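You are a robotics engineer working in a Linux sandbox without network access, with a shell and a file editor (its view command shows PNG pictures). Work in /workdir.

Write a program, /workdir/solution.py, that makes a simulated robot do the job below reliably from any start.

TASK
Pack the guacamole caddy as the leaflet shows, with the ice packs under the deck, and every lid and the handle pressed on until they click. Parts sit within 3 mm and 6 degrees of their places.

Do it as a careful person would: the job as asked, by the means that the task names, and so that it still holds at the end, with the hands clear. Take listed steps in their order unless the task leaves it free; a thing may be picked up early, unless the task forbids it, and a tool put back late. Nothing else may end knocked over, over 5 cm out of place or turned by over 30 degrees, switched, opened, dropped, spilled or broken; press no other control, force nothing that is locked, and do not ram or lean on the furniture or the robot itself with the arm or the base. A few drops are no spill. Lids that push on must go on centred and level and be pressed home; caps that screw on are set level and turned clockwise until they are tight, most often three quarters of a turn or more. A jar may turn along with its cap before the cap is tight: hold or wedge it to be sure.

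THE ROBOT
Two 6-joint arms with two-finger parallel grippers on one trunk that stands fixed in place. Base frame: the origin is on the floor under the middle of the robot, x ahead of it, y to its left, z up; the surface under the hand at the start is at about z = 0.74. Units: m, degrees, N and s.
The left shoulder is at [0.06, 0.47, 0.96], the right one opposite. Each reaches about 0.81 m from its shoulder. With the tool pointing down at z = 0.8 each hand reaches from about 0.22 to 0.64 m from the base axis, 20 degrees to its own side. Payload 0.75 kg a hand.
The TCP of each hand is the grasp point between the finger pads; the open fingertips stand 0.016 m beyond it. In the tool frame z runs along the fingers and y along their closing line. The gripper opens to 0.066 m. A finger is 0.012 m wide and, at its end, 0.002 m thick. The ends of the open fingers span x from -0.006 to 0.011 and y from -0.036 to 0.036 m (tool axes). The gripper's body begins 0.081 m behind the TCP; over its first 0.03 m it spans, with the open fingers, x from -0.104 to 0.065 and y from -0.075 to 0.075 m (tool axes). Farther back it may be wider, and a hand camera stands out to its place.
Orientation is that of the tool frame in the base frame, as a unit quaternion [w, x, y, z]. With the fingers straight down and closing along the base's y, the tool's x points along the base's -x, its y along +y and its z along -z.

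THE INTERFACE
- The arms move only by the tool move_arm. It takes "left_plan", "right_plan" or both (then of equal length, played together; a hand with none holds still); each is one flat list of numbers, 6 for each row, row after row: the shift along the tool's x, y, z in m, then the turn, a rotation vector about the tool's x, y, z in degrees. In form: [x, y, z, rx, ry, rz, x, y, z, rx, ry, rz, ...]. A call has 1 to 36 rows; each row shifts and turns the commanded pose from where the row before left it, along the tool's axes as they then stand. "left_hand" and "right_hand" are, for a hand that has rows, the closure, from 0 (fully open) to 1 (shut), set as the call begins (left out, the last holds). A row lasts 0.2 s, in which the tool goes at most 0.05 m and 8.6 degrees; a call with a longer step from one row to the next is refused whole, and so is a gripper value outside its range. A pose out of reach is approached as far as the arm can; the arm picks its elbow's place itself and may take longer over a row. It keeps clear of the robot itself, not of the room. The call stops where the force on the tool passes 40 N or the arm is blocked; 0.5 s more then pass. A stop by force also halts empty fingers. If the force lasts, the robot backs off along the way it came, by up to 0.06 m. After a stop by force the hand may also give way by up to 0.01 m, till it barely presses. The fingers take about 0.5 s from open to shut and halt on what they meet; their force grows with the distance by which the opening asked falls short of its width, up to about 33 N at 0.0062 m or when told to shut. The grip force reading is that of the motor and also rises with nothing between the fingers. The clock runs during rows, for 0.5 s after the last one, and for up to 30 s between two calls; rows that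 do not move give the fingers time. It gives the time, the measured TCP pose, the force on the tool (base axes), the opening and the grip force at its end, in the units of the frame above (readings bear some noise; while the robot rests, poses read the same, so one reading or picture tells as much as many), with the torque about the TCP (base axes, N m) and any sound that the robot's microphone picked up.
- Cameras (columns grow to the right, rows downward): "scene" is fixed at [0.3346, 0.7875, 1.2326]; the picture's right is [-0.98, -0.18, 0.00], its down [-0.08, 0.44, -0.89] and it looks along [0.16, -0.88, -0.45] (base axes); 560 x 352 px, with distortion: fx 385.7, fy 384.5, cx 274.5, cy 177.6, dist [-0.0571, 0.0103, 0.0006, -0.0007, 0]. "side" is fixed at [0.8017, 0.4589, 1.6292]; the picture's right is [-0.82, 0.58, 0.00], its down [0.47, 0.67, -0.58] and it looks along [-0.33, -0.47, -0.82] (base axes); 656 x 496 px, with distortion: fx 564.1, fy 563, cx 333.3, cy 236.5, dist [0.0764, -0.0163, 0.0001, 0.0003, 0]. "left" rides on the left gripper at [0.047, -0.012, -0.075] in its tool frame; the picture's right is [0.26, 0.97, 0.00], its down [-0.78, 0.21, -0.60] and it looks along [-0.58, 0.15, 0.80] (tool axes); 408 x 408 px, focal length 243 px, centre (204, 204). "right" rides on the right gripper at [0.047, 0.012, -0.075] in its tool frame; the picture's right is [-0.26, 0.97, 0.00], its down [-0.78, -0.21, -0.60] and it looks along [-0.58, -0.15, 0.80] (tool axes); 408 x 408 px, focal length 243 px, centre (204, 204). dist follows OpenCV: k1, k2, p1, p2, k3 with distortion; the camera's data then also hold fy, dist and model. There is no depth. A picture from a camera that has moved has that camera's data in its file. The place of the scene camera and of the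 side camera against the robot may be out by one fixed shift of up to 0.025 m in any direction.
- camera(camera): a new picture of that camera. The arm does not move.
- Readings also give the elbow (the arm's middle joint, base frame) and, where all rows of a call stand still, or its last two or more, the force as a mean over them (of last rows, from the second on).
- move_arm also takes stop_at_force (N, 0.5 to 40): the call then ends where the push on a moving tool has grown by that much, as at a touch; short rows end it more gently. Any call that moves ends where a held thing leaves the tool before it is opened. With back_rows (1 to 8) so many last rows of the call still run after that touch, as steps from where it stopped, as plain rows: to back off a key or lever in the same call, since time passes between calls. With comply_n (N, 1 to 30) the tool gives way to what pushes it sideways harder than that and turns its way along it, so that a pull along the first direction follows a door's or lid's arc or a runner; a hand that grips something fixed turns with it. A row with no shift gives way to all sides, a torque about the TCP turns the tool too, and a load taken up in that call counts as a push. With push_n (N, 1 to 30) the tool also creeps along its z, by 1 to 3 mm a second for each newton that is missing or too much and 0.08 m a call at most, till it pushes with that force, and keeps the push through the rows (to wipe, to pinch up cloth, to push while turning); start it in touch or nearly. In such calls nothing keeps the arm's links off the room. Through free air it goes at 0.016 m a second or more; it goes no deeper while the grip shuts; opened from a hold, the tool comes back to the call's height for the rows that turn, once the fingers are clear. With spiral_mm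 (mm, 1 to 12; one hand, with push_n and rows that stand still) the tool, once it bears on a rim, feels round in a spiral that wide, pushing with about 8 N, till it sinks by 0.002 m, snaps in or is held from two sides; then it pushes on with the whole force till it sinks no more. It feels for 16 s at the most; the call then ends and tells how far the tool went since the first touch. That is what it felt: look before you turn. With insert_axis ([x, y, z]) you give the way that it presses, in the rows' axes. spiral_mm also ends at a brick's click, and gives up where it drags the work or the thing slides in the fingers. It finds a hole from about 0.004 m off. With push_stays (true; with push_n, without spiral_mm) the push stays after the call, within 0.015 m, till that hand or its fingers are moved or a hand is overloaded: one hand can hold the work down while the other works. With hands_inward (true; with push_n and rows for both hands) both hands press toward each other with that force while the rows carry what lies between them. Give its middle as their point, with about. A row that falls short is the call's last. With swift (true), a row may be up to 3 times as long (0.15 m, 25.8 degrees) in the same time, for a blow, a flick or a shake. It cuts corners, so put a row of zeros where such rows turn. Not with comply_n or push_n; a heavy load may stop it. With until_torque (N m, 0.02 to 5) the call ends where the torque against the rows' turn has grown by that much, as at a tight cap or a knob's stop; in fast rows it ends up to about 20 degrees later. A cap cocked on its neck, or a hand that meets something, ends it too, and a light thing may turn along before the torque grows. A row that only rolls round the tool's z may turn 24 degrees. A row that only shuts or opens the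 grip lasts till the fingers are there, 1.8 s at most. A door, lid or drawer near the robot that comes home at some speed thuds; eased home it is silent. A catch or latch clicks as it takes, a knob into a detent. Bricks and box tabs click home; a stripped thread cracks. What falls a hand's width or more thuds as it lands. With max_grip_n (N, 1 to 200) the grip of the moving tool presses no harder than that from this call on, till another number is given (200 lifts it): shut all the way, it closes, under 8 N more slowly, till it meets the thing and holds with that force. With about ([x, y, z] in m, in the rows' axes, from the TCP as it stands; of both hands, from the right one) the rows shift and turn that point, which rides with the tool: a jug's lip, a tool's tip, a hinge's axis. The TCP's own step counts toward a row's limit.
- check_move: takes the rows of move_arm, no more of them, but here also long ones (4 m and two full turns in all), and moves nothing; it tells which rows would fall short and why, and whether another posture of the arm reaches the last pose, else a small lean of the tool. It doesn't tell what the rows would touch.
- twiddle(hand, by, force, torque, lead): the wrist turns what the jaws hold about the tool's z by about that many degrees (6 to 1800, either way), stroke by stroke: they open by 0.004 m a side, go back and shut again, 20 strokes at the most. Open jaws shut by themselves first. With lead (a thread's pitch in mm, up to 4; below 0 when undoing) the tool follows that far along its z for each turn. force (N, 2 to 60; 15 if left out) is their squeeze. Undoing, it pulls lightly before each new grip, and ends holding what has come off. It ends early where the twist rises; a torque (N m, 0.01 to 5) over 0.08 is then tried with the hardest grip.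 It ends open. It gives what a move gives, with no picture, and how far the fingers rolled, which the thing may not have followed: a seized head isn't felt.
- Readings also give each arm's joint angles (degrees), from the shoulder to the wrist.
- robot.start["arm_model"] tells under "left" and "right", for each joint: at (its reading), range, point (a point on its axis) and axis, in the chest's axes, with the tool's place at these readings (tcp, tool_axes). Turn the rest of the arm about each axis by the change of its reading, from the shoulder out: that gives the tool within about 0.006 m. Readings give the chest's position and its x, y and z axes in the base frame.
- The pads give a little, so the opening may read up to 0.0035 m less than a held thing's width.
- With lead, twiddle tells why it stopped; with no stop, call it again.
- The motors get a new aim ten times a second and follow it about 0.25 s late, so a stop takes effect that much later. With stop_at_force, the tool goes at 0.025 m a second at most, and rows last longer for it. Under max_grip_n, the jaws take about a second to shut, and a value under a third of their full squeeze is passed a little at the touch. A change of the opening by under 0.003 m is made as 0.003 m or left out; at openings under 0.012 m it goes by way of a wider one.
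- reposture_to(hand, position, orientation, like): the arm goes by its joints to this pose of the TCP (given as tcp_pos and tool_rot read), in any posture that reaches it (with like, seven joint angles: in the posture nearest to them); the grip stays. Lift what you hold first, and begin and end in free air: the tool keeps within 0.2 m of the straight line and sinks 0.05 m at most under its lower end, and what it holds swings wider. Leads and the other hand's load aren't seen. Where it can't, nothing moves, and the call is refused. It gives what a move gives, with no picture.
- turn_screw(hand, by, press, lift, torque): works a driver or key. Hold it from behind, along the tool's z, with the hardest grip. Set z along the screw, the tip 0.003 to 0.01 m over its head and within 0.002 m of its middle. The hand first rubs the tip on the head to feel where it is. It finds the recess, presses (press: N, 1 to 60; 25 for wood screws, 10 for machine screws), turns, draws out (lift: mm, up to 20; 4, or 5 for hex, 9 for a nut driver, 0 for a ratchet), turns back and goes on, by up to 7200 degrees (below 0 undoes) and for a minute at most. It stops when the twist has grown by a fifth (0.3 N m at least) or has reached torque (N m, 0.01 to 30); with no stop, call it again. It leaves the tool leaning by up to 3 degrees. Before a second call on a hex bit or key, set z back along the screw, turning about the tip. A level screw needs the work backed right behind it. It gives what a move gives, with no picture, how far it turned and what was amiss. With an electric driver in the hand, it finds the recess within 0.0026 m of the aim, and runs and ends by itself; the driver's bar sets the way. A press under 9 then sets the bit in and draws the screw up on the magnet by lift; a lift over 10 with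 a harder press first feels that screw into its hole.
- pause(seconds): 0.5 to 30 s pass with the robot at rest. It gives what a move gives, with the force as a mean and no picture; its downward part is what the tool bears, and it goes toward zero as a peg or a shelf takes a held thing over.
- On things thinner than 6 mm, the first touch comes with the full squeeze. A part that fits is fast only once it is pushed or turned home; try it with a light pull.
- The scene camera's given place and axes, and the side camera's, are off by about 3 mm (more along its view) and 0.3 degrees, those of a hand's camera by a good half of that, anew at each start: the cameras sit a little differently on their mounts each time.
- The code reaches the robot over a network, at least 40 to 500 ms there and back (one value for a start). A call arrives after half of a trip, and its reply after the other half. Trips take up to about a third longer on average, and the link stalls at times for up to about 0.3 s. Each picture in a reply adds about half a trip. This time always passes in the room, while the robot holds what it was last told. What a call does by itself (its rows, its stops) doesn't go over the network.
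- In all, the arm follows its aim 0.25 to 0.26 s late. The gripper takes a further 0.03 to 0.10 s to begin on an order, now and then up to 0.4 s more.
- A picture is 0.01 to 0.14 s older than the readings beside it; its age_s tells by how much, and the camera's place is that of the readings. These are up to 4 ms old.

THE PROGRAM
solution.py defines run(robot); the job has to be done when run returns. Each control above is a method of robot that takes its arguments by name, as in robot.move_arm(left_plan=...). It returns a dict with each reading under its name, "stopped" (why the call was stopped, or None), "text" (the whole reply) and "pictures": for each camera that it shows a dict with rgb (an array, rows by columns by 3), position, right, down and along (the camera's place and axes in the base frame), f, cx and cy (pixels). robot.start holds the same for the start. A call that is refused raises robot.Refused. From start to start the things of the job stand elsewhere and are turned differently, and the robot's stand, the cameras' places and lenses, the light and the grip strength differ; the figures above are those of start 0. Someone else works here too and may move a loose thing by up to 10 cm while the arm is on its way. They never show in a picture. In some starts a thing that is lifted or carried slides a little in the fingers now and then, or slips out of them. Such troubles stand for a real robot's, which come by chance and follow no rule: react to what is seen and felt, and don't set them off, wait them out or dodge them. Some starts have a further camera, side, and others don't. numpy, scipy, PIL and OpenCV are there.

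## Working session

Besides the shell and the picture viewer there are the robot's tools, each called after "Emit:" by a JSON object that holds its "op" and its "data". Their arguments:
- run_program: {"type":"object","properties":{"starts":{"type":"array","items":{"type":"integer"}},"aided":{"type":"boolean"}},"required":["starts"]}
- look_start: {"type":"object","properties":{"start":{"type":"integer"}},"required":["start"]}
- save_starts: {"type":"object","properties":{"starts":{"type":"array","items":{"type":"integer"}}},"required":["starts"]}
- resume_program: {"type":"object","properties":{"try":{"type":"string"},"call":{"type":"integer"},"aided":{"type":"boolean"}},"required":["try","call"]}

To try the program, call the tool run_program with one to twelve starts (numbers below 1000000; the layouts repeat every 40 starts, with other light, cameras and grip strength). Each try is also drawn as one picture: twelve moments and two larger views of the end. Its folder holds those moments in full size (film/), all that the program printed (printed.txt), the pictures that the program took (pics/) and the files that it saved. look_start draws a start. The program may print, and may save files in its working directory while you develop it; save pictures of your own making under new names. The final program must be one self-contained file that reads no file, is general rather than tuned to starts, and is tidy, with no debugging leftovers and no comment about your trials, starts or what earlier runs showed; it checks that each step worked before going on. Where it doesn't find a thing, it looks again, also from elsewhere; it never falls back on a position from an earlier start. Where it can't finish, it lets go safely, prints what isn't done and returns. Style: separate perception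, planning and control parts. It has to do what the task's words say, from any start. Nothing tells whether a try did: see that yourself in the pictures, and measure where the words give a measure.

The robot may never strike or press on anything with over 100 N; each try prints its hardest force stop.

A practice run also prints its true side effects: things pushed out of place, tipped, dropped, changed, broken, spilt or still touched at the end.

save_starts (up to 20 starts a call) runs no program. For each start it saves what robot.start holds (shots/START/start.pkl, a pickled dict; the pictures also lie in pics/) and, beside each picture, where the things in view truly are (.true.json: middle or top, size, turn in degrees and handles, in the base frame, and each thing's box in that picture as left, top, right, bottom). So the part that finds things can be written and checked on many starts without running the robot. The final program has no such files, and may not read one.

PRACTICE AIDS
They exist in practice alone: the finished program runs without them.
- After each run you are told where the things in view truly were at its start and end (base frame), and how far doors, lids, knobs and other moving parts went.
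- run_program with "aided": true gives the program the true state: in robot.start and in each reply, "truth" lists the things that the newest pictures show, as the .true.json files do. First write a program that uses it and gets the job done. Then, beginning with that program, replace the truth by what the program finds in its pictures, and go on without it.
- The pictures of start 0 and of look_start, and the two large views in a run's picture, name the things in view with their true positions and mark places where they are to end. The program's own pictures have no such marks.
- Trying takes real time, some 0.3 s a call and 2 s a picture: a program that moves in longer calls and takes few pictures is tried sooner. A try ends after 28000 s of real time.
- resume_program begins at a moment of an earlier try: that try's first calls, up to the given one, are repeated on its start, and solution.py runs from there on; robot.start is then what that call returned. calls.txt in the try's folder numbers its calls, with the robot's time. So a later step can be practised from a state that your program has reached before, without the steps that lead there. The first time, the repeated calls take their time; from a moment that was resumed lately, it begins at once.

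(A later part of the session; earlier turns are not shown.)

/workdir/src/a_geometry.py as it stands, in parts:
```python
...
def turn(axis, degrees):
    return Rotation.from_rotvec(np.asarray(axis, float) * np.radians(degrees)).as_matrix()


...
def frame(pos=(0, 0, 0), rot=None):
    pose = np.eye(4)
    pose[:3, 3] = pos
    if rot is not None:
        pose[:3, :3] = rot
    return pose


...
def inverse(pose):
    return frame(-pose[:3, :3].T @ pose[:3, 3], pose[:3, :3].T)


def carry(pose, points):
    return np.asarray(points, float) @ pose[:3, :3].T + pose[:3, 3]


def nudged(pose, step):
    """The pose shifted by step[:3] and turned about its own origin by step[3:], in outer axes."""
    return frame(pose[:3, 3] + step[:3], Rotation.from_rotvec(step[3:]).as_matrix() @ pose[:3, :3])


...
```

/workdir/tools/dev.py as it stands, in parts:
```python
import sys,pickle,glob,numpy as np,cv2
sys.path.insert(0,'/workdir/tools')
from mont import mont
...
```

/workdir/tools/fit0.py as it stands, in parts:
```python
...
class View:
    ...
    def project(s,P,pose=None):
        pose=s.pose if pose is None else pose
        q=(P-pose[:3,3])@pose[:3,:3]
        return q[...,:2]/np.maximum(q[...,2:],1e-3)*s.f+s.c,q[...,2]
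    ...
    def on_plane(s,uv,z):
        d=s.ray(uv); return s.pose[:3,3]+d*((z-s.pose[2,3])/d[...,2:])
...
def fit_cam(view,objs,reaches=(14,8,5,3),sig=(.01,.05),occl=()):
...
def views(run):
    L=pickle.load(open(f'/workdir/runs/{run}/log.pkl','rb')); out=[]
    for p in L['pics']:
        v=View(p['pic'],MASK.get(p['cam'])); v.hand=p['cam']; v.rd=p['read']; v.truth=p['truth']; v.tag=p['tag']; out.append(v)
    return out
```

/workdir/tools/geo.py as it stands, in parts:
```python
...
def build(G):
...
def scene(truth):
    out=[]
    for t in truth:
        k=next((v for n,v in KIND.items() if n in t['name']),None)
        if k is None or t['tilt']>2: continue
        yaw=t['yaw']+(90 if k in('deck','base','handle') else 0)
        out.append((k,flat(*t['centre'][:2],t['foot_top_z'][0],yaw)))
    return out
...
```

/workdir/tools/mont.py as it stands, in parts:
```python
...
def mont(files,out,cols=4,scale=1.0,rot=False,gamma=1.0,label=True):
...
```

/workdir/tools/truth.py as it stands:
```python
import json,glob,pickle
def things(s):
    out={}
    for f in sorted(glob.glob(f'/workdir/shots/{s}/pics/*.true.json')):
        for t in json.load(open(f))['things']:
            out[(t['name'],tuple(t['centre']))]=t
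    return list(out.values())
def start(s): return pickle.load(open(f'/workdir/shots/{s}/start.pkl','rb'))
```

View /workdir/view/a.png

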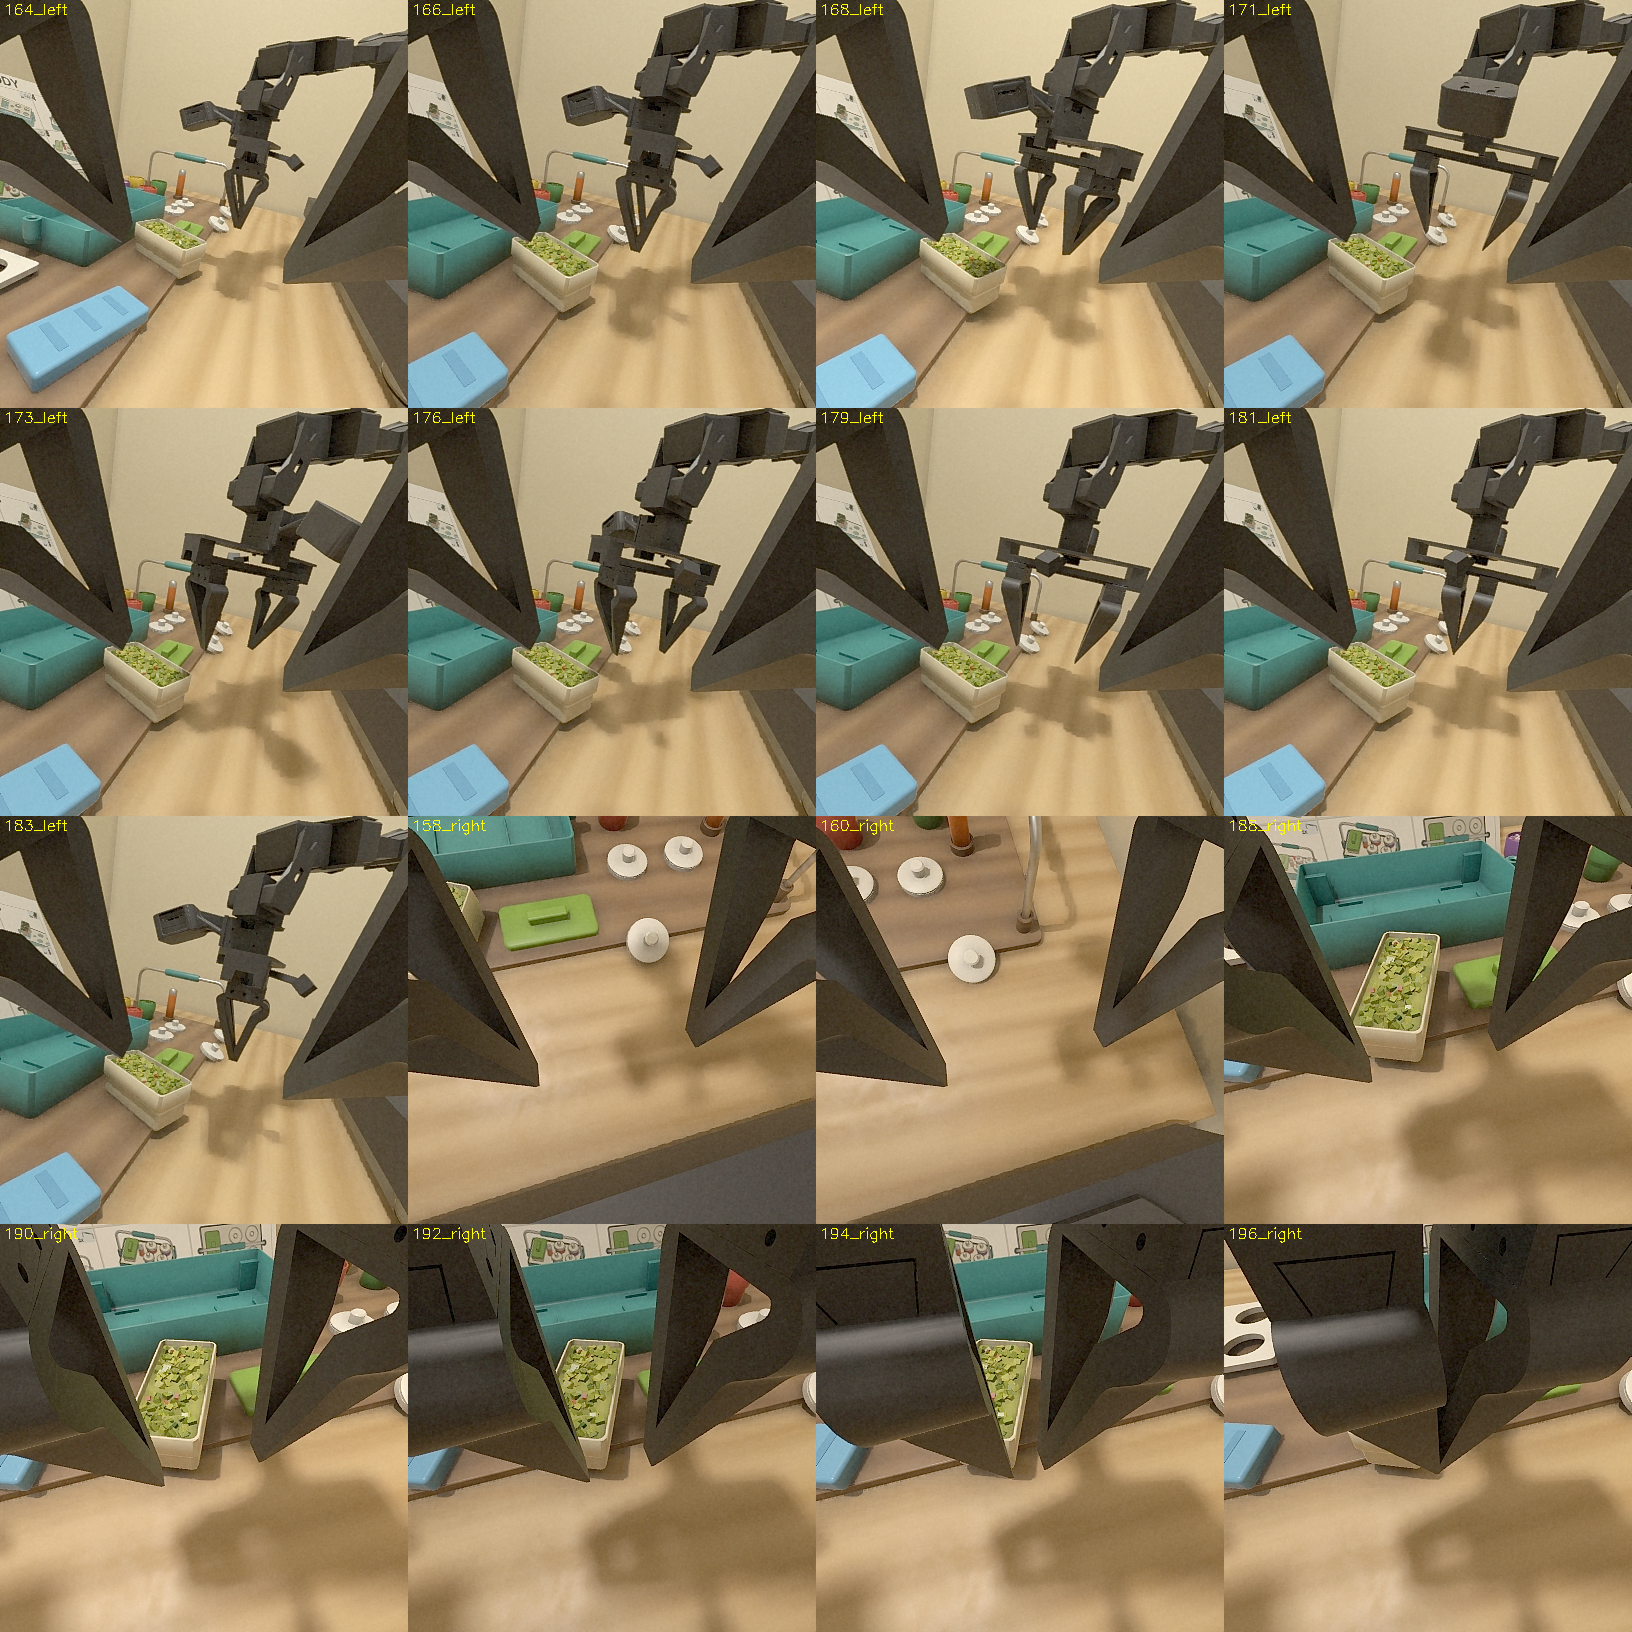

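```bash
cd /workdir; cat > tools/cal0.py <<'E'
from geo import *
import truth
np.set_printoptions(linewidth=200,suppress=True,precision=2)
AM=truth.start(0)['arm_model']
def fk(h,q):
    m=AM[h]; T=np.eye(4); ax=[];pt=[]
    for k,j in enumerate((0,1,3,4,5,6)):
        a=np.array(m['axis'][j]); a/=np.linalg.norm(a); p=np.array(m['point'][j])+[0,0,.96]
        ax.append(T[:3,:3]@a); pt.append(carry(T,p))
        R=turn(a,q[k]-m['at'][j]); T=T@frame(p-R@p,R)
    u,_,vt=np.linalg.svd(np.array(m['tool_axes']).T)
    T=T@frame(np.array(m['tcp'])+[0,0,.96],u@vt)
    return T,np.array([np.r_[np.cross(a,T[:3,3]-p),a] for a,p in zip(ax,pt)]).T
def q6(rd,h): return np.array(rd[h+'_joint angles'])[[0,1,3,4,5,6]]
def tcp(rd,h):
    qq=rd[h+'_tool_rot']; return frame(rd[h+'_tcp_pos'],Rotation.from_quat([*qq[1:],qq[0]]).as_matrix())
def ik(h,T,q):
    for i in range(8):
        F,J=fk(h,q); q=q+np.degrees(np.linalg.solve(J,gap(T,F)))
    return q
B=lambda R: np.block([[R,np.zeros((3,3))],[np.zeros((3,3)),R]])
def feat(h,q):
    T,J=fk(h,q); return np.hstack([J,B(T[:3,:3])[:,:5],np.eye(6)[:,:3]])
TH={}
_V=views('006_start0')[:30]; _P,G=pickle.load(open('/tmp/poses2.pkl','rb'))
for h in('left','right'):
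    W=np.array([1e3,1e3,1e3,200,200,200]); A=[];b=[]
    for v,p in zip(_V,_P):
        if v.hand==h: Tr=tcp(v.rd,h); A.append(feat(h,q6(v.rd,h))*W[:,None]); b.append(gap(p@inverse(v.read)@Tr,Tr)*W)
    A=np.vstack(A); TH[h]=np.linalg.solve(A.T@A+50*np.eye(14),A.T@np.concatenate(b))
def true_tool(rd,h): return nudged(tcp(rd,h),feat(h,q6(rd,h))@TH[h])
def calibrate(v): v.pose=true_tool(v.rd,v.hand)@inverse(tcp(v.rd,v.hand))@v.read
E
cat > /tmp/t.py <<'E'
import sys; sys.path.insert(0,'/workdir/tools')
from cal0 import *
V=views('007_start0'); [calibrate(v) for v in V]
sc=scene(truth.things(0)); S=build(G); objs=[(S[k],p) for k,p in sc]
for v in V[2:11]:
    v.read=v.pose.copy(); fit_cam(v,objs,(5,3,2),(.001,.003))
def rect(v,ax,off,rng=(-130,90),ppm=3):
    T=true_tool(v.rd,'right'); zs=np.arange(-190,25,1/ppm); us=np.arange(*rng,1/ppm)
    P=np.zeros((len(zs),len(us),3)); P[...,2]=zs[:,None]; P[...,ax]=us[None]; P[...,1-ax]=off
    uv,_=v.project(carry(T,P*MM)); im=cv2.remap(v.rgb[...,::-1].copy(),uv[...,0].astype(np.float32),uv[...,1].astype(np.float32),cv2.INTER_CUBIC)
    im=(255*(im/255.)**.55).astype(np.uint8)
    for k in range(-190,130,10):
        r=int((k+190)*ppm); c=int((k-rng[0])*ppm)
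        if r<len(im): im[r,::5]=(0,0,255); cv2.putText(im,str(k),(0,r),0,.35,(0,255,255),1)
        if 0<=c<im.shape[1]: im[::5,c]=(0,0,255); (k%20==0) and cv2.putText(im,str(k),(c-10,10),0,.35,(0,255,255),1)
    print('eye in tool',carry(inverse(T),v.pose[:3,3])*1e3)
    return im
mont([rect(V[10],0,0),rect(V[8],1,0,(-110,110)),rect(V[9],1,0,(-110,110)),rect(V[8],1,52,(-110,110))],'/workdir/view/a.png',2)
for i in(0,1):
    v=V[i]; print(v.on_plane([[408-20,408-395],[408-390,408-287],[408-390,408-305]],.74))
E
python3 /tmp/t.py; cat > /tmp/t2.py <<'E'
import sys; sys.path.insert(0,'/workdir/tools')
from cal0 import *
L=pickle.load(open('/workdir/runs/007_start0/log.pkl','rb'))['log']
prev=None; D=[]
for i,(h,p,R,kw,r) in enumerate(L):
    if h!='right': continue
    q=ik(h,tcp(r,h),q6(r,h)); qc=ik(h,frame(p,R),q); T,J=fk(h,q)
    tau=J.T@np.r_[r[h+'_ft_force'],r[h+'_torque']]
    if prev is not None:
        D.append((q,q-prev,qc-q,tau,qc))
        if i<52 and i%1==0: print(i,'move',q-prev,'cmd-q',qc-q,'tau',tau)
    prev=q
pickle.dump(D,open('/tmp/D.pkl','wb'))
import matplotlib
E
python3 /tmp/t2.py 2>&1 | head -36
```

```text
eye in tool [ 17.73 260.34 -82.09]
eye in tool [260.75 -19.83 -85.25]
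eye in tool [260.13 -19.26 -84.73]
eye in tool [260.75 -19.83 -85.25]
[[ 0.18  0.01  0.74]
 [ 0.17 -0.42  0.74]
 [ 0.15 -0.41  0.74]]
[[ 0.18 -0.24  0.74]
 [ 0.18 -0.67  0.74]
 [ 0.16 -0.66  0.74]]
2 move [-0.06  0.26 -0.38  0.12 -0.65 -0.34] cmd-q [ 0.18  0.35  0.55 -0.01 -0.43 -0.15] tau [-0.26 -0.87 -0.18 -0.02  0.27  0.05]
3 move [ 0.04 -0.01  0.53  0.01 -0.78  0.16] cmd-q [ 0.14  0.56  0.43 -0.02 -0.27 -0.29] tau [-0.29 -0.75 -0.66 -0.06 -0.18 -0.02]
4 move [-0.01  0.16  0.39 -0.   -0.55  0.  ] cmd-q [ 0.15  0.61  0.43 -0.02 -0.33 -0.28] tau [ 0.17 -0.98 -0.85  0.09 -0.26  0.01]
5 move [ 0.02  0.42  0.1  -0.07 -0.38 -0.09] cmd-q [ 0.13  0.42  0.72  0.04 -0.56 -0.18] tau [ 0.1  -0.46 -0.5   0.07 -0.19  0.01]
6 move [-0.02  0.03  0.7   0.07 -0.87 -0.03] cmd-q [ 0.14  0.63  0.38 -0.04 -0.29 -0.14] tau [-0.61 -0.54 -0.55 -0.16 -0.17  0.05]
7 move [-0.01  0.25  0.34 -0.   -0.59  0.  ] cmd-q [ 0.15  0.63  0.39 -0.04 -0.29 -0.14] tau [-0.16 -0.78 -0.66 -0.02 -0.17  0.02]
8 move [ 0.    0.41 -0.   -0.   -0.41  0.01] cmd-q [ 0.15  0.47  0.73 -0.04 -0.47 -0.13] tau [-0.14 -0.88 -0.47 -0.04  0.02  0.02]
9 move [ 0.05  0.35  0.22 -0.09 -0.42  0.09] cmd-q [ 0.1   0.37  0.83  0.04 -0.63 -0.21] tau [ 0.08 -0.71 -0.51  0.05 -0.05 -0.01]
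10 move [-0.01  0.04  0.02  0.04  0.06  0.  ] cmd-q [ 0.11  0.08  0.49  0.   -0.11 -0.22] tau [-0.18  0.54  0.64  0.    0.25 -0.01]
11 move [-0.01 -0.03  0.14  0.02  0.26 -0.02] cmd-q [ 0.12 -0.14  0.02 -0.01  0.22 -0.21] tau [-0.05  0.45  0.5   0.04  0.17  0.01]
12 move [ 0.02  0.01 -0.15 -0.02  0.75  0.02] cmd-q [ 0.11 -0.39 -0.19  0.02  0.06 -0.24] tau [0.46 1.01 1.41 0.18 0.7  0.  ]
13 move [ 0.01 -0.05 -0.26 -0.07  0.46  0.02] cmd-q [ 0.1  -0.57 -0.3   0.09  0.21 -0.28] tau [-0.59  0.65  1.12 -0.16  0.62  0.  ]
14 move [-0.    0.02 -0.6   0.06  0.69 -0.14] cmd-q [ 0.1  -0.81 -0.08  0.04  0.12 -0.14] tau [-0.19  0.59  0.71 -0.01  0.28  0.05]
15 move [ 0.    0.07 -0.58  0.01  0.88  0.13] cmd-q [ 0.1  -1.1   0.11  0.03 -0.15 -0.28] tau [-0.19  0.77  0.81 -0.06  0.3   0.01]
16 move [ 0.03 -0.01 -0.35 -0.07  0.51 -0.07] cmd-q [ 0.07 -1.3   0.06  0.1  -0.04 -0.23] tau [0.02 0.96 1.13 0.05 0.5  0.02]
17 move [-0.03 -0.01 -0.46  0.05  0.58 -0.05] cmd-q [ 0.1  -1.49  0.09  0.06  0.   -0.18] tau [0.04 0.86 0.74 0.07 0.18 0.  ]
18 move [ 0.02  0.06 -1.42  0.01  0.73  0.08] cmd-q [ 0.1  -0.61 -0.17  0.05  0.02 -0.26] tau [-0.61  1.06  1.33 -0.18  0.65  0.02]
19 move [ 0.01 -0.03 -1.63  0.01  0.68 -0.02] cmd-q [ 0.1   0.38 -0.28  0.04  0.11 -0.24] tau [-0.86  0.38  1.37 -0.28  0.99  0.  ]
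20 move [ 0.01  0.86 -1.82 -0.04  0.85  0.  ] cmd-q [ 0.11  0.5  -0.25  0.08  0.07 -0.25] tau [-0.5   0.97  1.64 -0.15  1.    0.  ]
21 move [ 0.01  0.98 -1.8   0.    0.82 -0.  ] cmd-q [ 0.11  0.54 -0.32  0.08  0.09 -0.24] tau [-0.64  0.27  1.24 -0.19  0.97  0.04]
22 move [ 0.01  1.07 -1.68  0.    0.61 -0.  ] cmd-q [ 0.11  0.54 -0.58  0.08  0.36 -0.25] tau [-0.26  0.49  1.63 -0.08  1.26  0.01]
23 move [ 0.02  1.13 -2.07  0.    0.94 -0.  ] cmd-q [ 0.11  0.51 -0.53  0.08  0.34 -0.25] tau [0.31 0.57 1.63 0.19 1.23 0.03]
24 move [ 0.    0.92 -1.78  0.    0.86 -0.02] cmd-q [ 0.12  0.74 -0.88  0.08  0.46 -0.24] tau [-0.12  0.62  1.76  0.    1.38  0.02]
25 move [ 0.04  1.35 -2.54 -0.11  1.22  0.04] cmd-q [ 0.09  0.59 -0.59  0.19  0.28 -0.28] tau [-0.2   0.9   1.62 -0.03  1.13  0.02]
26 move [-0.03 -0.03  1.22  0.1  -0.61 -0.03] cmd-q [ 0.11 -0.59  0.44  0.09 -0.14 -0.25] tau [-0.18 -0.86 -1.31 -0.04 -0.81  0.03]
27 move [-0.01 -0.12  1.98 -0.   -0.88 -0.06] cmd-q [ 0.1  -1.62  0.58  0.09 -0.24 -0.18] tau [ 0.   -0.5  -1.56 -0.03 -1.22 -0.01]
28 move [ 0.02 -0.53  1.93 -0.03 -0.78  0.05] cmd-q [ 0.06 -2.19  0.68  0.12 -0.39 -0.23] tau [-0.02 -0.53 -1.89  0.03 -1.49  0.03]
29 move [ 0.01 -1.06  1.97 -0.01 -0.91  0.03] cmd-q [ 0.04 -2.19  0.65  0.12 -0.36 -0.25] tau [-0.07  0.02 -1.52 -0.04 -1.38 -0.01]
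30 move [-0.06 -1.17  2.01  0.12 -0.88 -0.07] cmd-q [ 0.09 -2.04  0.5   0.   -0.32 -0.18] tau [-0.23 -0.65 -1.82 -0.08 -1.33  0.01]
31 move [ 0.05 -0.81  1.68 -0.12 -0.83 -0.02] cmd-q [ 0.03 -2.22  0.61  0.12 -0.29 -0.16] tau [ 0.05 -0.21 -1.53  0.   -1.23 -0.01]
32 move [-0.03 -1.19  1.88  0.11 -0.72 -0.05] cmd-q [ 0.05 -1.99  0.47  0.   -0.34 -0.11] tau [-0.04 -0.83 -1.95  0.01 -1.29  0.01]
33 move [-0.02 -0.82  1.55 -0.   -0.73 -0.01] cmd-q [ 0.05 -2.11  0.6  -0.   -0.35 -0.1 ] tau [ 0.4  -0.35 -1.72  0.15 -1.29  0.02]
34 move [ 0.19 -0.13  0.26 -0.03 -0.12  0.2 ] cmd-q [ 0.3  -2.    0.39 -0.05 -0.24  0.16] tau [-0.    0.3  -1.14 -0.01 -1.07 -0.04]
35 move [ 0.44 -0.08  0.11 -0.07 -0.02  0.46] cmd-q [ 0.3  -1.94  0.3  -0.07 -0.23  0.16] tau [ 0.59  0.31 -1.32  0.23 -1.22  0.03]
36 move [ 0.49 -0.01 -0.   -0.07  0.02  0.52] cmd-q [ 0.24 -1.94  0.33 -0.07 -0.25  0.1 ] tau [ 0.61 -0.22 -0.94  0.17 -0.71 -0.  ]
37 move [ 0.43 -0.09  0.09 -0.11 -0.1   0.46] cmd-q [ 0.25 -1.85  0.24 -0.04 -0.14  0.1 ] tau [-0.18  0.62 -0.05 -0.02 -0.33  0.01]
```

View /workdir/view/a.png

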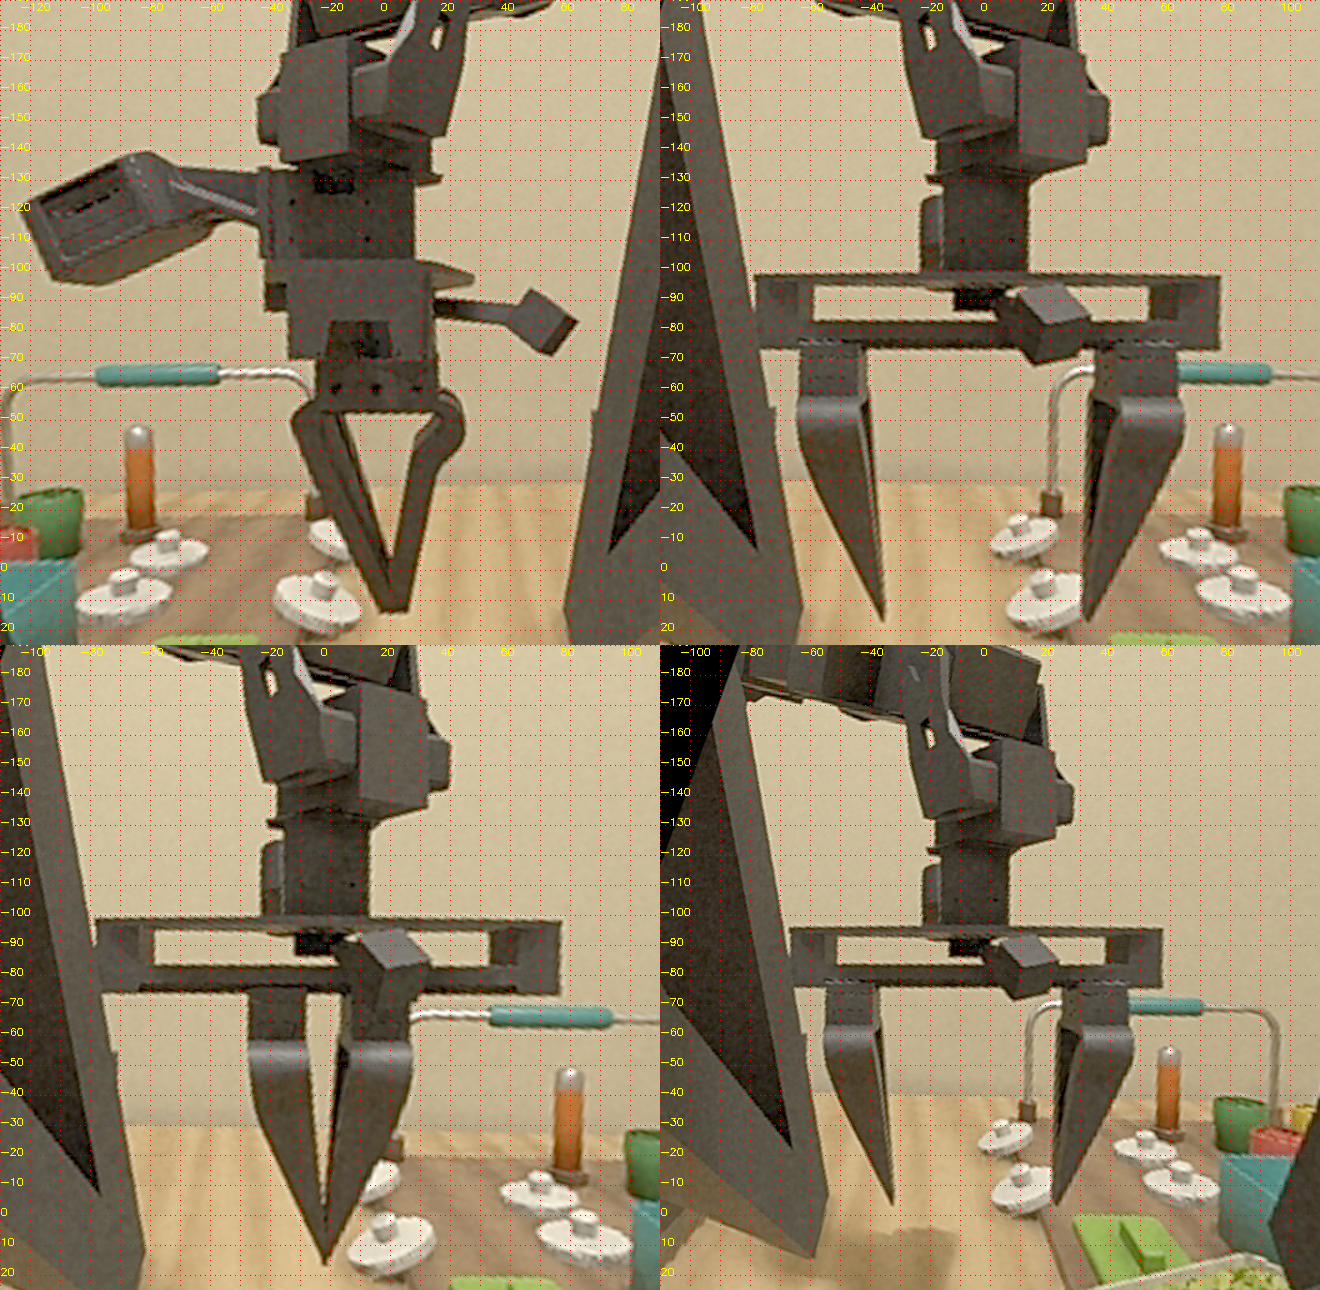

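```bash
cd /workdir; ls -la . src tools runs; cat src/a_geometry.py
```

```text
.:
total 44
drwxr-xr-x  9 agent agent 4096 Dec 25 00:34 .
drwxr-xr-x 22 root  root  4096 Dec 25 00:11 ..
drwxr-xr-x  2 agent agent 4096 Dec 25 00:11 pics
drwxr-xr-x  7 agent agent 4096 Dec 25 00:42 runs
drwxr-xr-x 42 agent agent 4096 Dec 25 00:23 shots
-rw-r--r--  1 agent agent 3663 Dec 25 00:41 solution.py
drwxr-xr-x  2 agent agent 4096 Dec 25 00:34 src
drwxr-xr-x  3 agent agent 4096 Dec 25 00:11 start0
drwxr-xr-x  2 agent agent 4096 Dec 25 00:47 tools
drwxr-xr-x  2 agent agent 4096 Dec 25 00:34 view

runs:
total 28
drwxr-xr-x 7 agent agent 4096 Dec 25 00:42 .
drwxr-xr-x 9 agent agent 4096 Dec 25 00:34 ..
drwxr-xr-x 3 agent agent 4096 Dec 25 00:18 002_start1
drwxr-xr-x 4 agent agent 4096 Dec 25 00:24 004_start0
drwxr-xr-x 4 agent agent 4096 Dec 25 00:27 005_start0
drwxr-xr-x 4 agent agent 4096 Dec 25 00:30 006_start0
drwxr-xr-x 4 agent agent 4096 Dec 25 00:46 007_start0

src:
total 16
drwxr-xr-x 2 agent agent 4096 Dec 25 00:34 .
drwxr-xr-x 9 agent agent 4096 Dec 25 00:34 ..
-rw-r--r-- 1 agent agent 6589 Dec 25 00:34 a_geometry.py

tools:
total 44
drwxr-xr-x 2 agent agent 4096 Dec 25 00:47 .
drwxr-xr-x 9 agent agent 4096 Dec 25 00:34 ..
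-rw-r--r-- 1 agent agent 1594 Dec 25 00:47 cal0.py
-rw-r--r-- 1 agent agent  313 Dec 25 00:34 dev.py
-rw-r--r-- 1 agent agent 2255 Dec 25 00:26 explore_base.py
-rw-r--r-- 1 agent agent 6980 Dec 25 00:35 fit0.py
-rw-r--r-- 1 agent agent 5625 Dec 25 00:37 geo.py
-rw-r--r-- 1 agent agent 1202 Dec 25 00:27 mont.py
-rw-r--r-- 1 agent agent  326 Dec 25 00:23 truth.py
import cv2
import numpy as np
from scipy.ndimage import map_coordinates
from scipy.spatial.transform import Rotation

MM = 0.001
X, Y, Z = np.eye(3)

# ======================================================================
# Geometry
# ======================================================================


def turn(axis, degrees):
    return Rotation.from_rotvec(np.asarray(axis, float) * np.radians(degrees)).as_matrix()


def rotvec(rot):
    return Rotation.from_matrix(rot).as_rotvec()


def frame(pos=(0, 0, 0), rot=None):
    pose = np.eye(4)
    pose[:3, 3] = pos
    if rot is not None:
        pose[:3, :3] = rot
    return pose


def flat(x, y, z, yaw=0.0):
    return frame((x, y, z), turn(Z, yaw))


def inverse(pose):
    return frame(-pose[:3, :3].T @ pose[:3, 3], pose[:3, :3].T)


def carry(pose, points):
    return np.asarray(points, float) @ pose[:3, :3].T + pose[:3, 3]


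def nudged(pose, step):
    """The pose shifted by step[:3] and turned about its own origin by step[3:], in outer axes."""
    return frame(pose[:3, 3] + step[:3], Rotation.from_rotvec(step[3:]).as_matrix() @ pose[:3, :3])


def gap(pose, origin):
    """The step that nudges origin to pose."""
    return np.r_[pose[:3, 3] - origin[:3, 3], rotvec(pose[:3, :3] @ origin[:3, :3].T)]


def yaw_of(pose):
    return np.degrees(np.arctan2(pose[1, 0] - pose[0, 1], pose[0, 0] + pose[1, 1]))


def tilt_of(pose):
    return np.degrees(np.arccos(np.clip(pose[2, 2], -1, 1)))


def wrap(degrees, period=360.0):
    return (degrees + period / 2) % period - period / 2


def unit(vector):
    return vector / np.maximum(np.linalg.norm(vector, axis=-1, keepdims=True), 1e-12)


class Loft:
    """A body of rounded rectangles stacked along z; a ring is (z, half x, half y, corner radius) in mm.

    A hollow loft is cut out of the solid ones. Rings named in creases show as a line from both sides,
    those named in unseen are never used as edges."""

    def __init__(self, rings, colour, at=(0, 0, 0), rot=None, hollow=False, creases=(), unseen=(), plain=False):
        self.rings = np.array([r if len(r) == 4 else (r[0], r[1], r[1], r[1]) for r in rings], float) * MM
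        self.pose = frame(np.array(at) * MM, rot)
        self.colour, self.hollow, self.plain = colour, hollow, plain
        z, a, b, r = (self.rings[:, i, None] for i in range(4))
        steps = 12 if r.max() > 12 * MM else 5
        angle = np.concatenate([np.linspace(0, 90, steps + 1) + 90 * k for k in range(4)])
        sign_x = np.repeat([1, -1, -1, 1], steps + 1)
        sign_y = np.repeat([1, 1, -1, -1], steps + 1)
        cos, sin = np.cos(np.radians(angle)), np.sin(np.radians(angle))
        grid = np.stack([sign_x * (a - r) + r * cos, sign_y * (b - r) + r * sin, z + 0 * cos], -1)
        middle = np.radians((angle + np.r_[angle[1:], 360]) / 2)
        along = np.stack([-np.sin(middle), np.cos(middle), 0 * middle], -1)
        ahead = np.roll(grid, -1, 1)
        normals = unit(np.cross(along, np.diff(grid + ahead, axis=0))) * (-1 if hollow else 1)
        cap = np.broadcast_to(Z, along.shape)[None]
        normals = np.concatenate([-cap, normals, cap])
        crease = np.isin(np.arange(len(grid)), np.array(creases, int) % len(grid))
        shown = ~np.isin(np.arange(len(grid)), np.array(unseen, int) % len(grid))
        count = len(angle)
        sides = normals[1:-1]
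        rows = [(grid[shown], ahead[shown], normals[:-1][shown], normals[1:][shown], np.repeat(crease[shown], count)),
                (grid[:-1], grid[1:], np.roll(sides, 1, 1), sides, np.zeros((len(grid) - 1) * count, bool))]
        start, end, left, right = (np.concatenate([row[i].reshape(-1, 3) for row in rows]) for i in range(4))
        keep = np.linalg.norm(end - start, axis=1) > 1e-6
        spin = self.pose[:3, :3].T
        self.lines = (carry(self.pose, start[keep]), carry(self.pose, end[keep]), left[keep] @ spin,
                      right[keep] @ spin, np.concatenate([row[4] for row in rows])[keep])
        self.points = carry(self.pose, grid.reshape(-1, 3))

    def distance(self, points):
        """Roughly how far points lie outside; below zero within."""
        local = (points - self.pose[:3, 3]) @ self.pose[:3, :3]
        z = local[..., 2]
        levels = self.rings[:, 0] + np.arange(len(self.rings)) * 1e-9
        a, b, r = (np.interp(z, levels, self.rings[:, i]) for i in (1, 2, 3))
        qx, qy = np.abs(local[..., 0]) - a + r, np.abs(local[..., 1]) - b + r
        side = np.hypot(np.maximum(qx, 0), np.maximum(qy, 0)) + np.minimum(np.maximum(qx, qy), 0) - r
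        end = np.maximum(levels[0] - z, z - levels[-1])
        if self.hollow:
            return np.maximum(side, end - 1 * MM)
        return np.hypot(np.maximum(side, 0), np.maximum(end, 0)) + np.minimum(np.maximum(side, end), 0)


class Shape:
    """A part's form: lofts in the part's frame, whose origin is the middle of its foot."""

    def __init__(self, *lofts):
        self.lofts = lofts
        self.points = np.concatenate([loft.points for loft in lofts])
        self.low, self.high = self.points.min(0), self.points.max(0)
        drawn = [loft for loft in lofts if not loft.plain]
        self.lines = [np.concatenate([loft.lines[i] for loft in drawn]) for i in range(5)]
        self.colours = np.concatenate([[loft.colour] * len(loft.lines[0]) for loft in drawn])

    def distance(self, points):
        total = np.full(points.shape[:-1], np.inf)
        for loft in self.lofts:
            d = loft.distance(points)
            total = np.maximum(total, -d) if loft.hollow else np.minimum(total, d)
        return total

    def blocks(self, eye, points):
        """Which of the points (in this part's frame) the part hides from the eye."""
        way = eye - points
        length = np.linalg.norm(way, axis=1)
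        way = way / length[:, None]
        safe = np.where(np.abs(way) < 1e-9, 1e-9, way)
        t0, t1 = (self.low - points) / safe, (self.high - points) / safe
        enter = np.maximum(np.minimum(t0, t1).max(1), 1 * MM)
        leave = np.minimum(np.maximum(t0, t1).min(1), length)
        hit = np.flatnonzero(leave > enter)
        hidden = np.zeros(len(points), bool)
        if len(hit):
            counts = np.ceil((leave - enter)[hit] / (1.5 * MM)).astype(int)
            ray = np.repeat(hit, counts)
            index = np.arange(counts.sum()) - np.repeat(np.cumsum(counts) - counts, counts)
            probes = points[ray] + way[ray] * (enter[ray] + (index + 0.5) * 1.5 * MM)[:, None]
            hidden[ray[self.distance(probes) < -0.25 * MM]] = True
        return hidden
```

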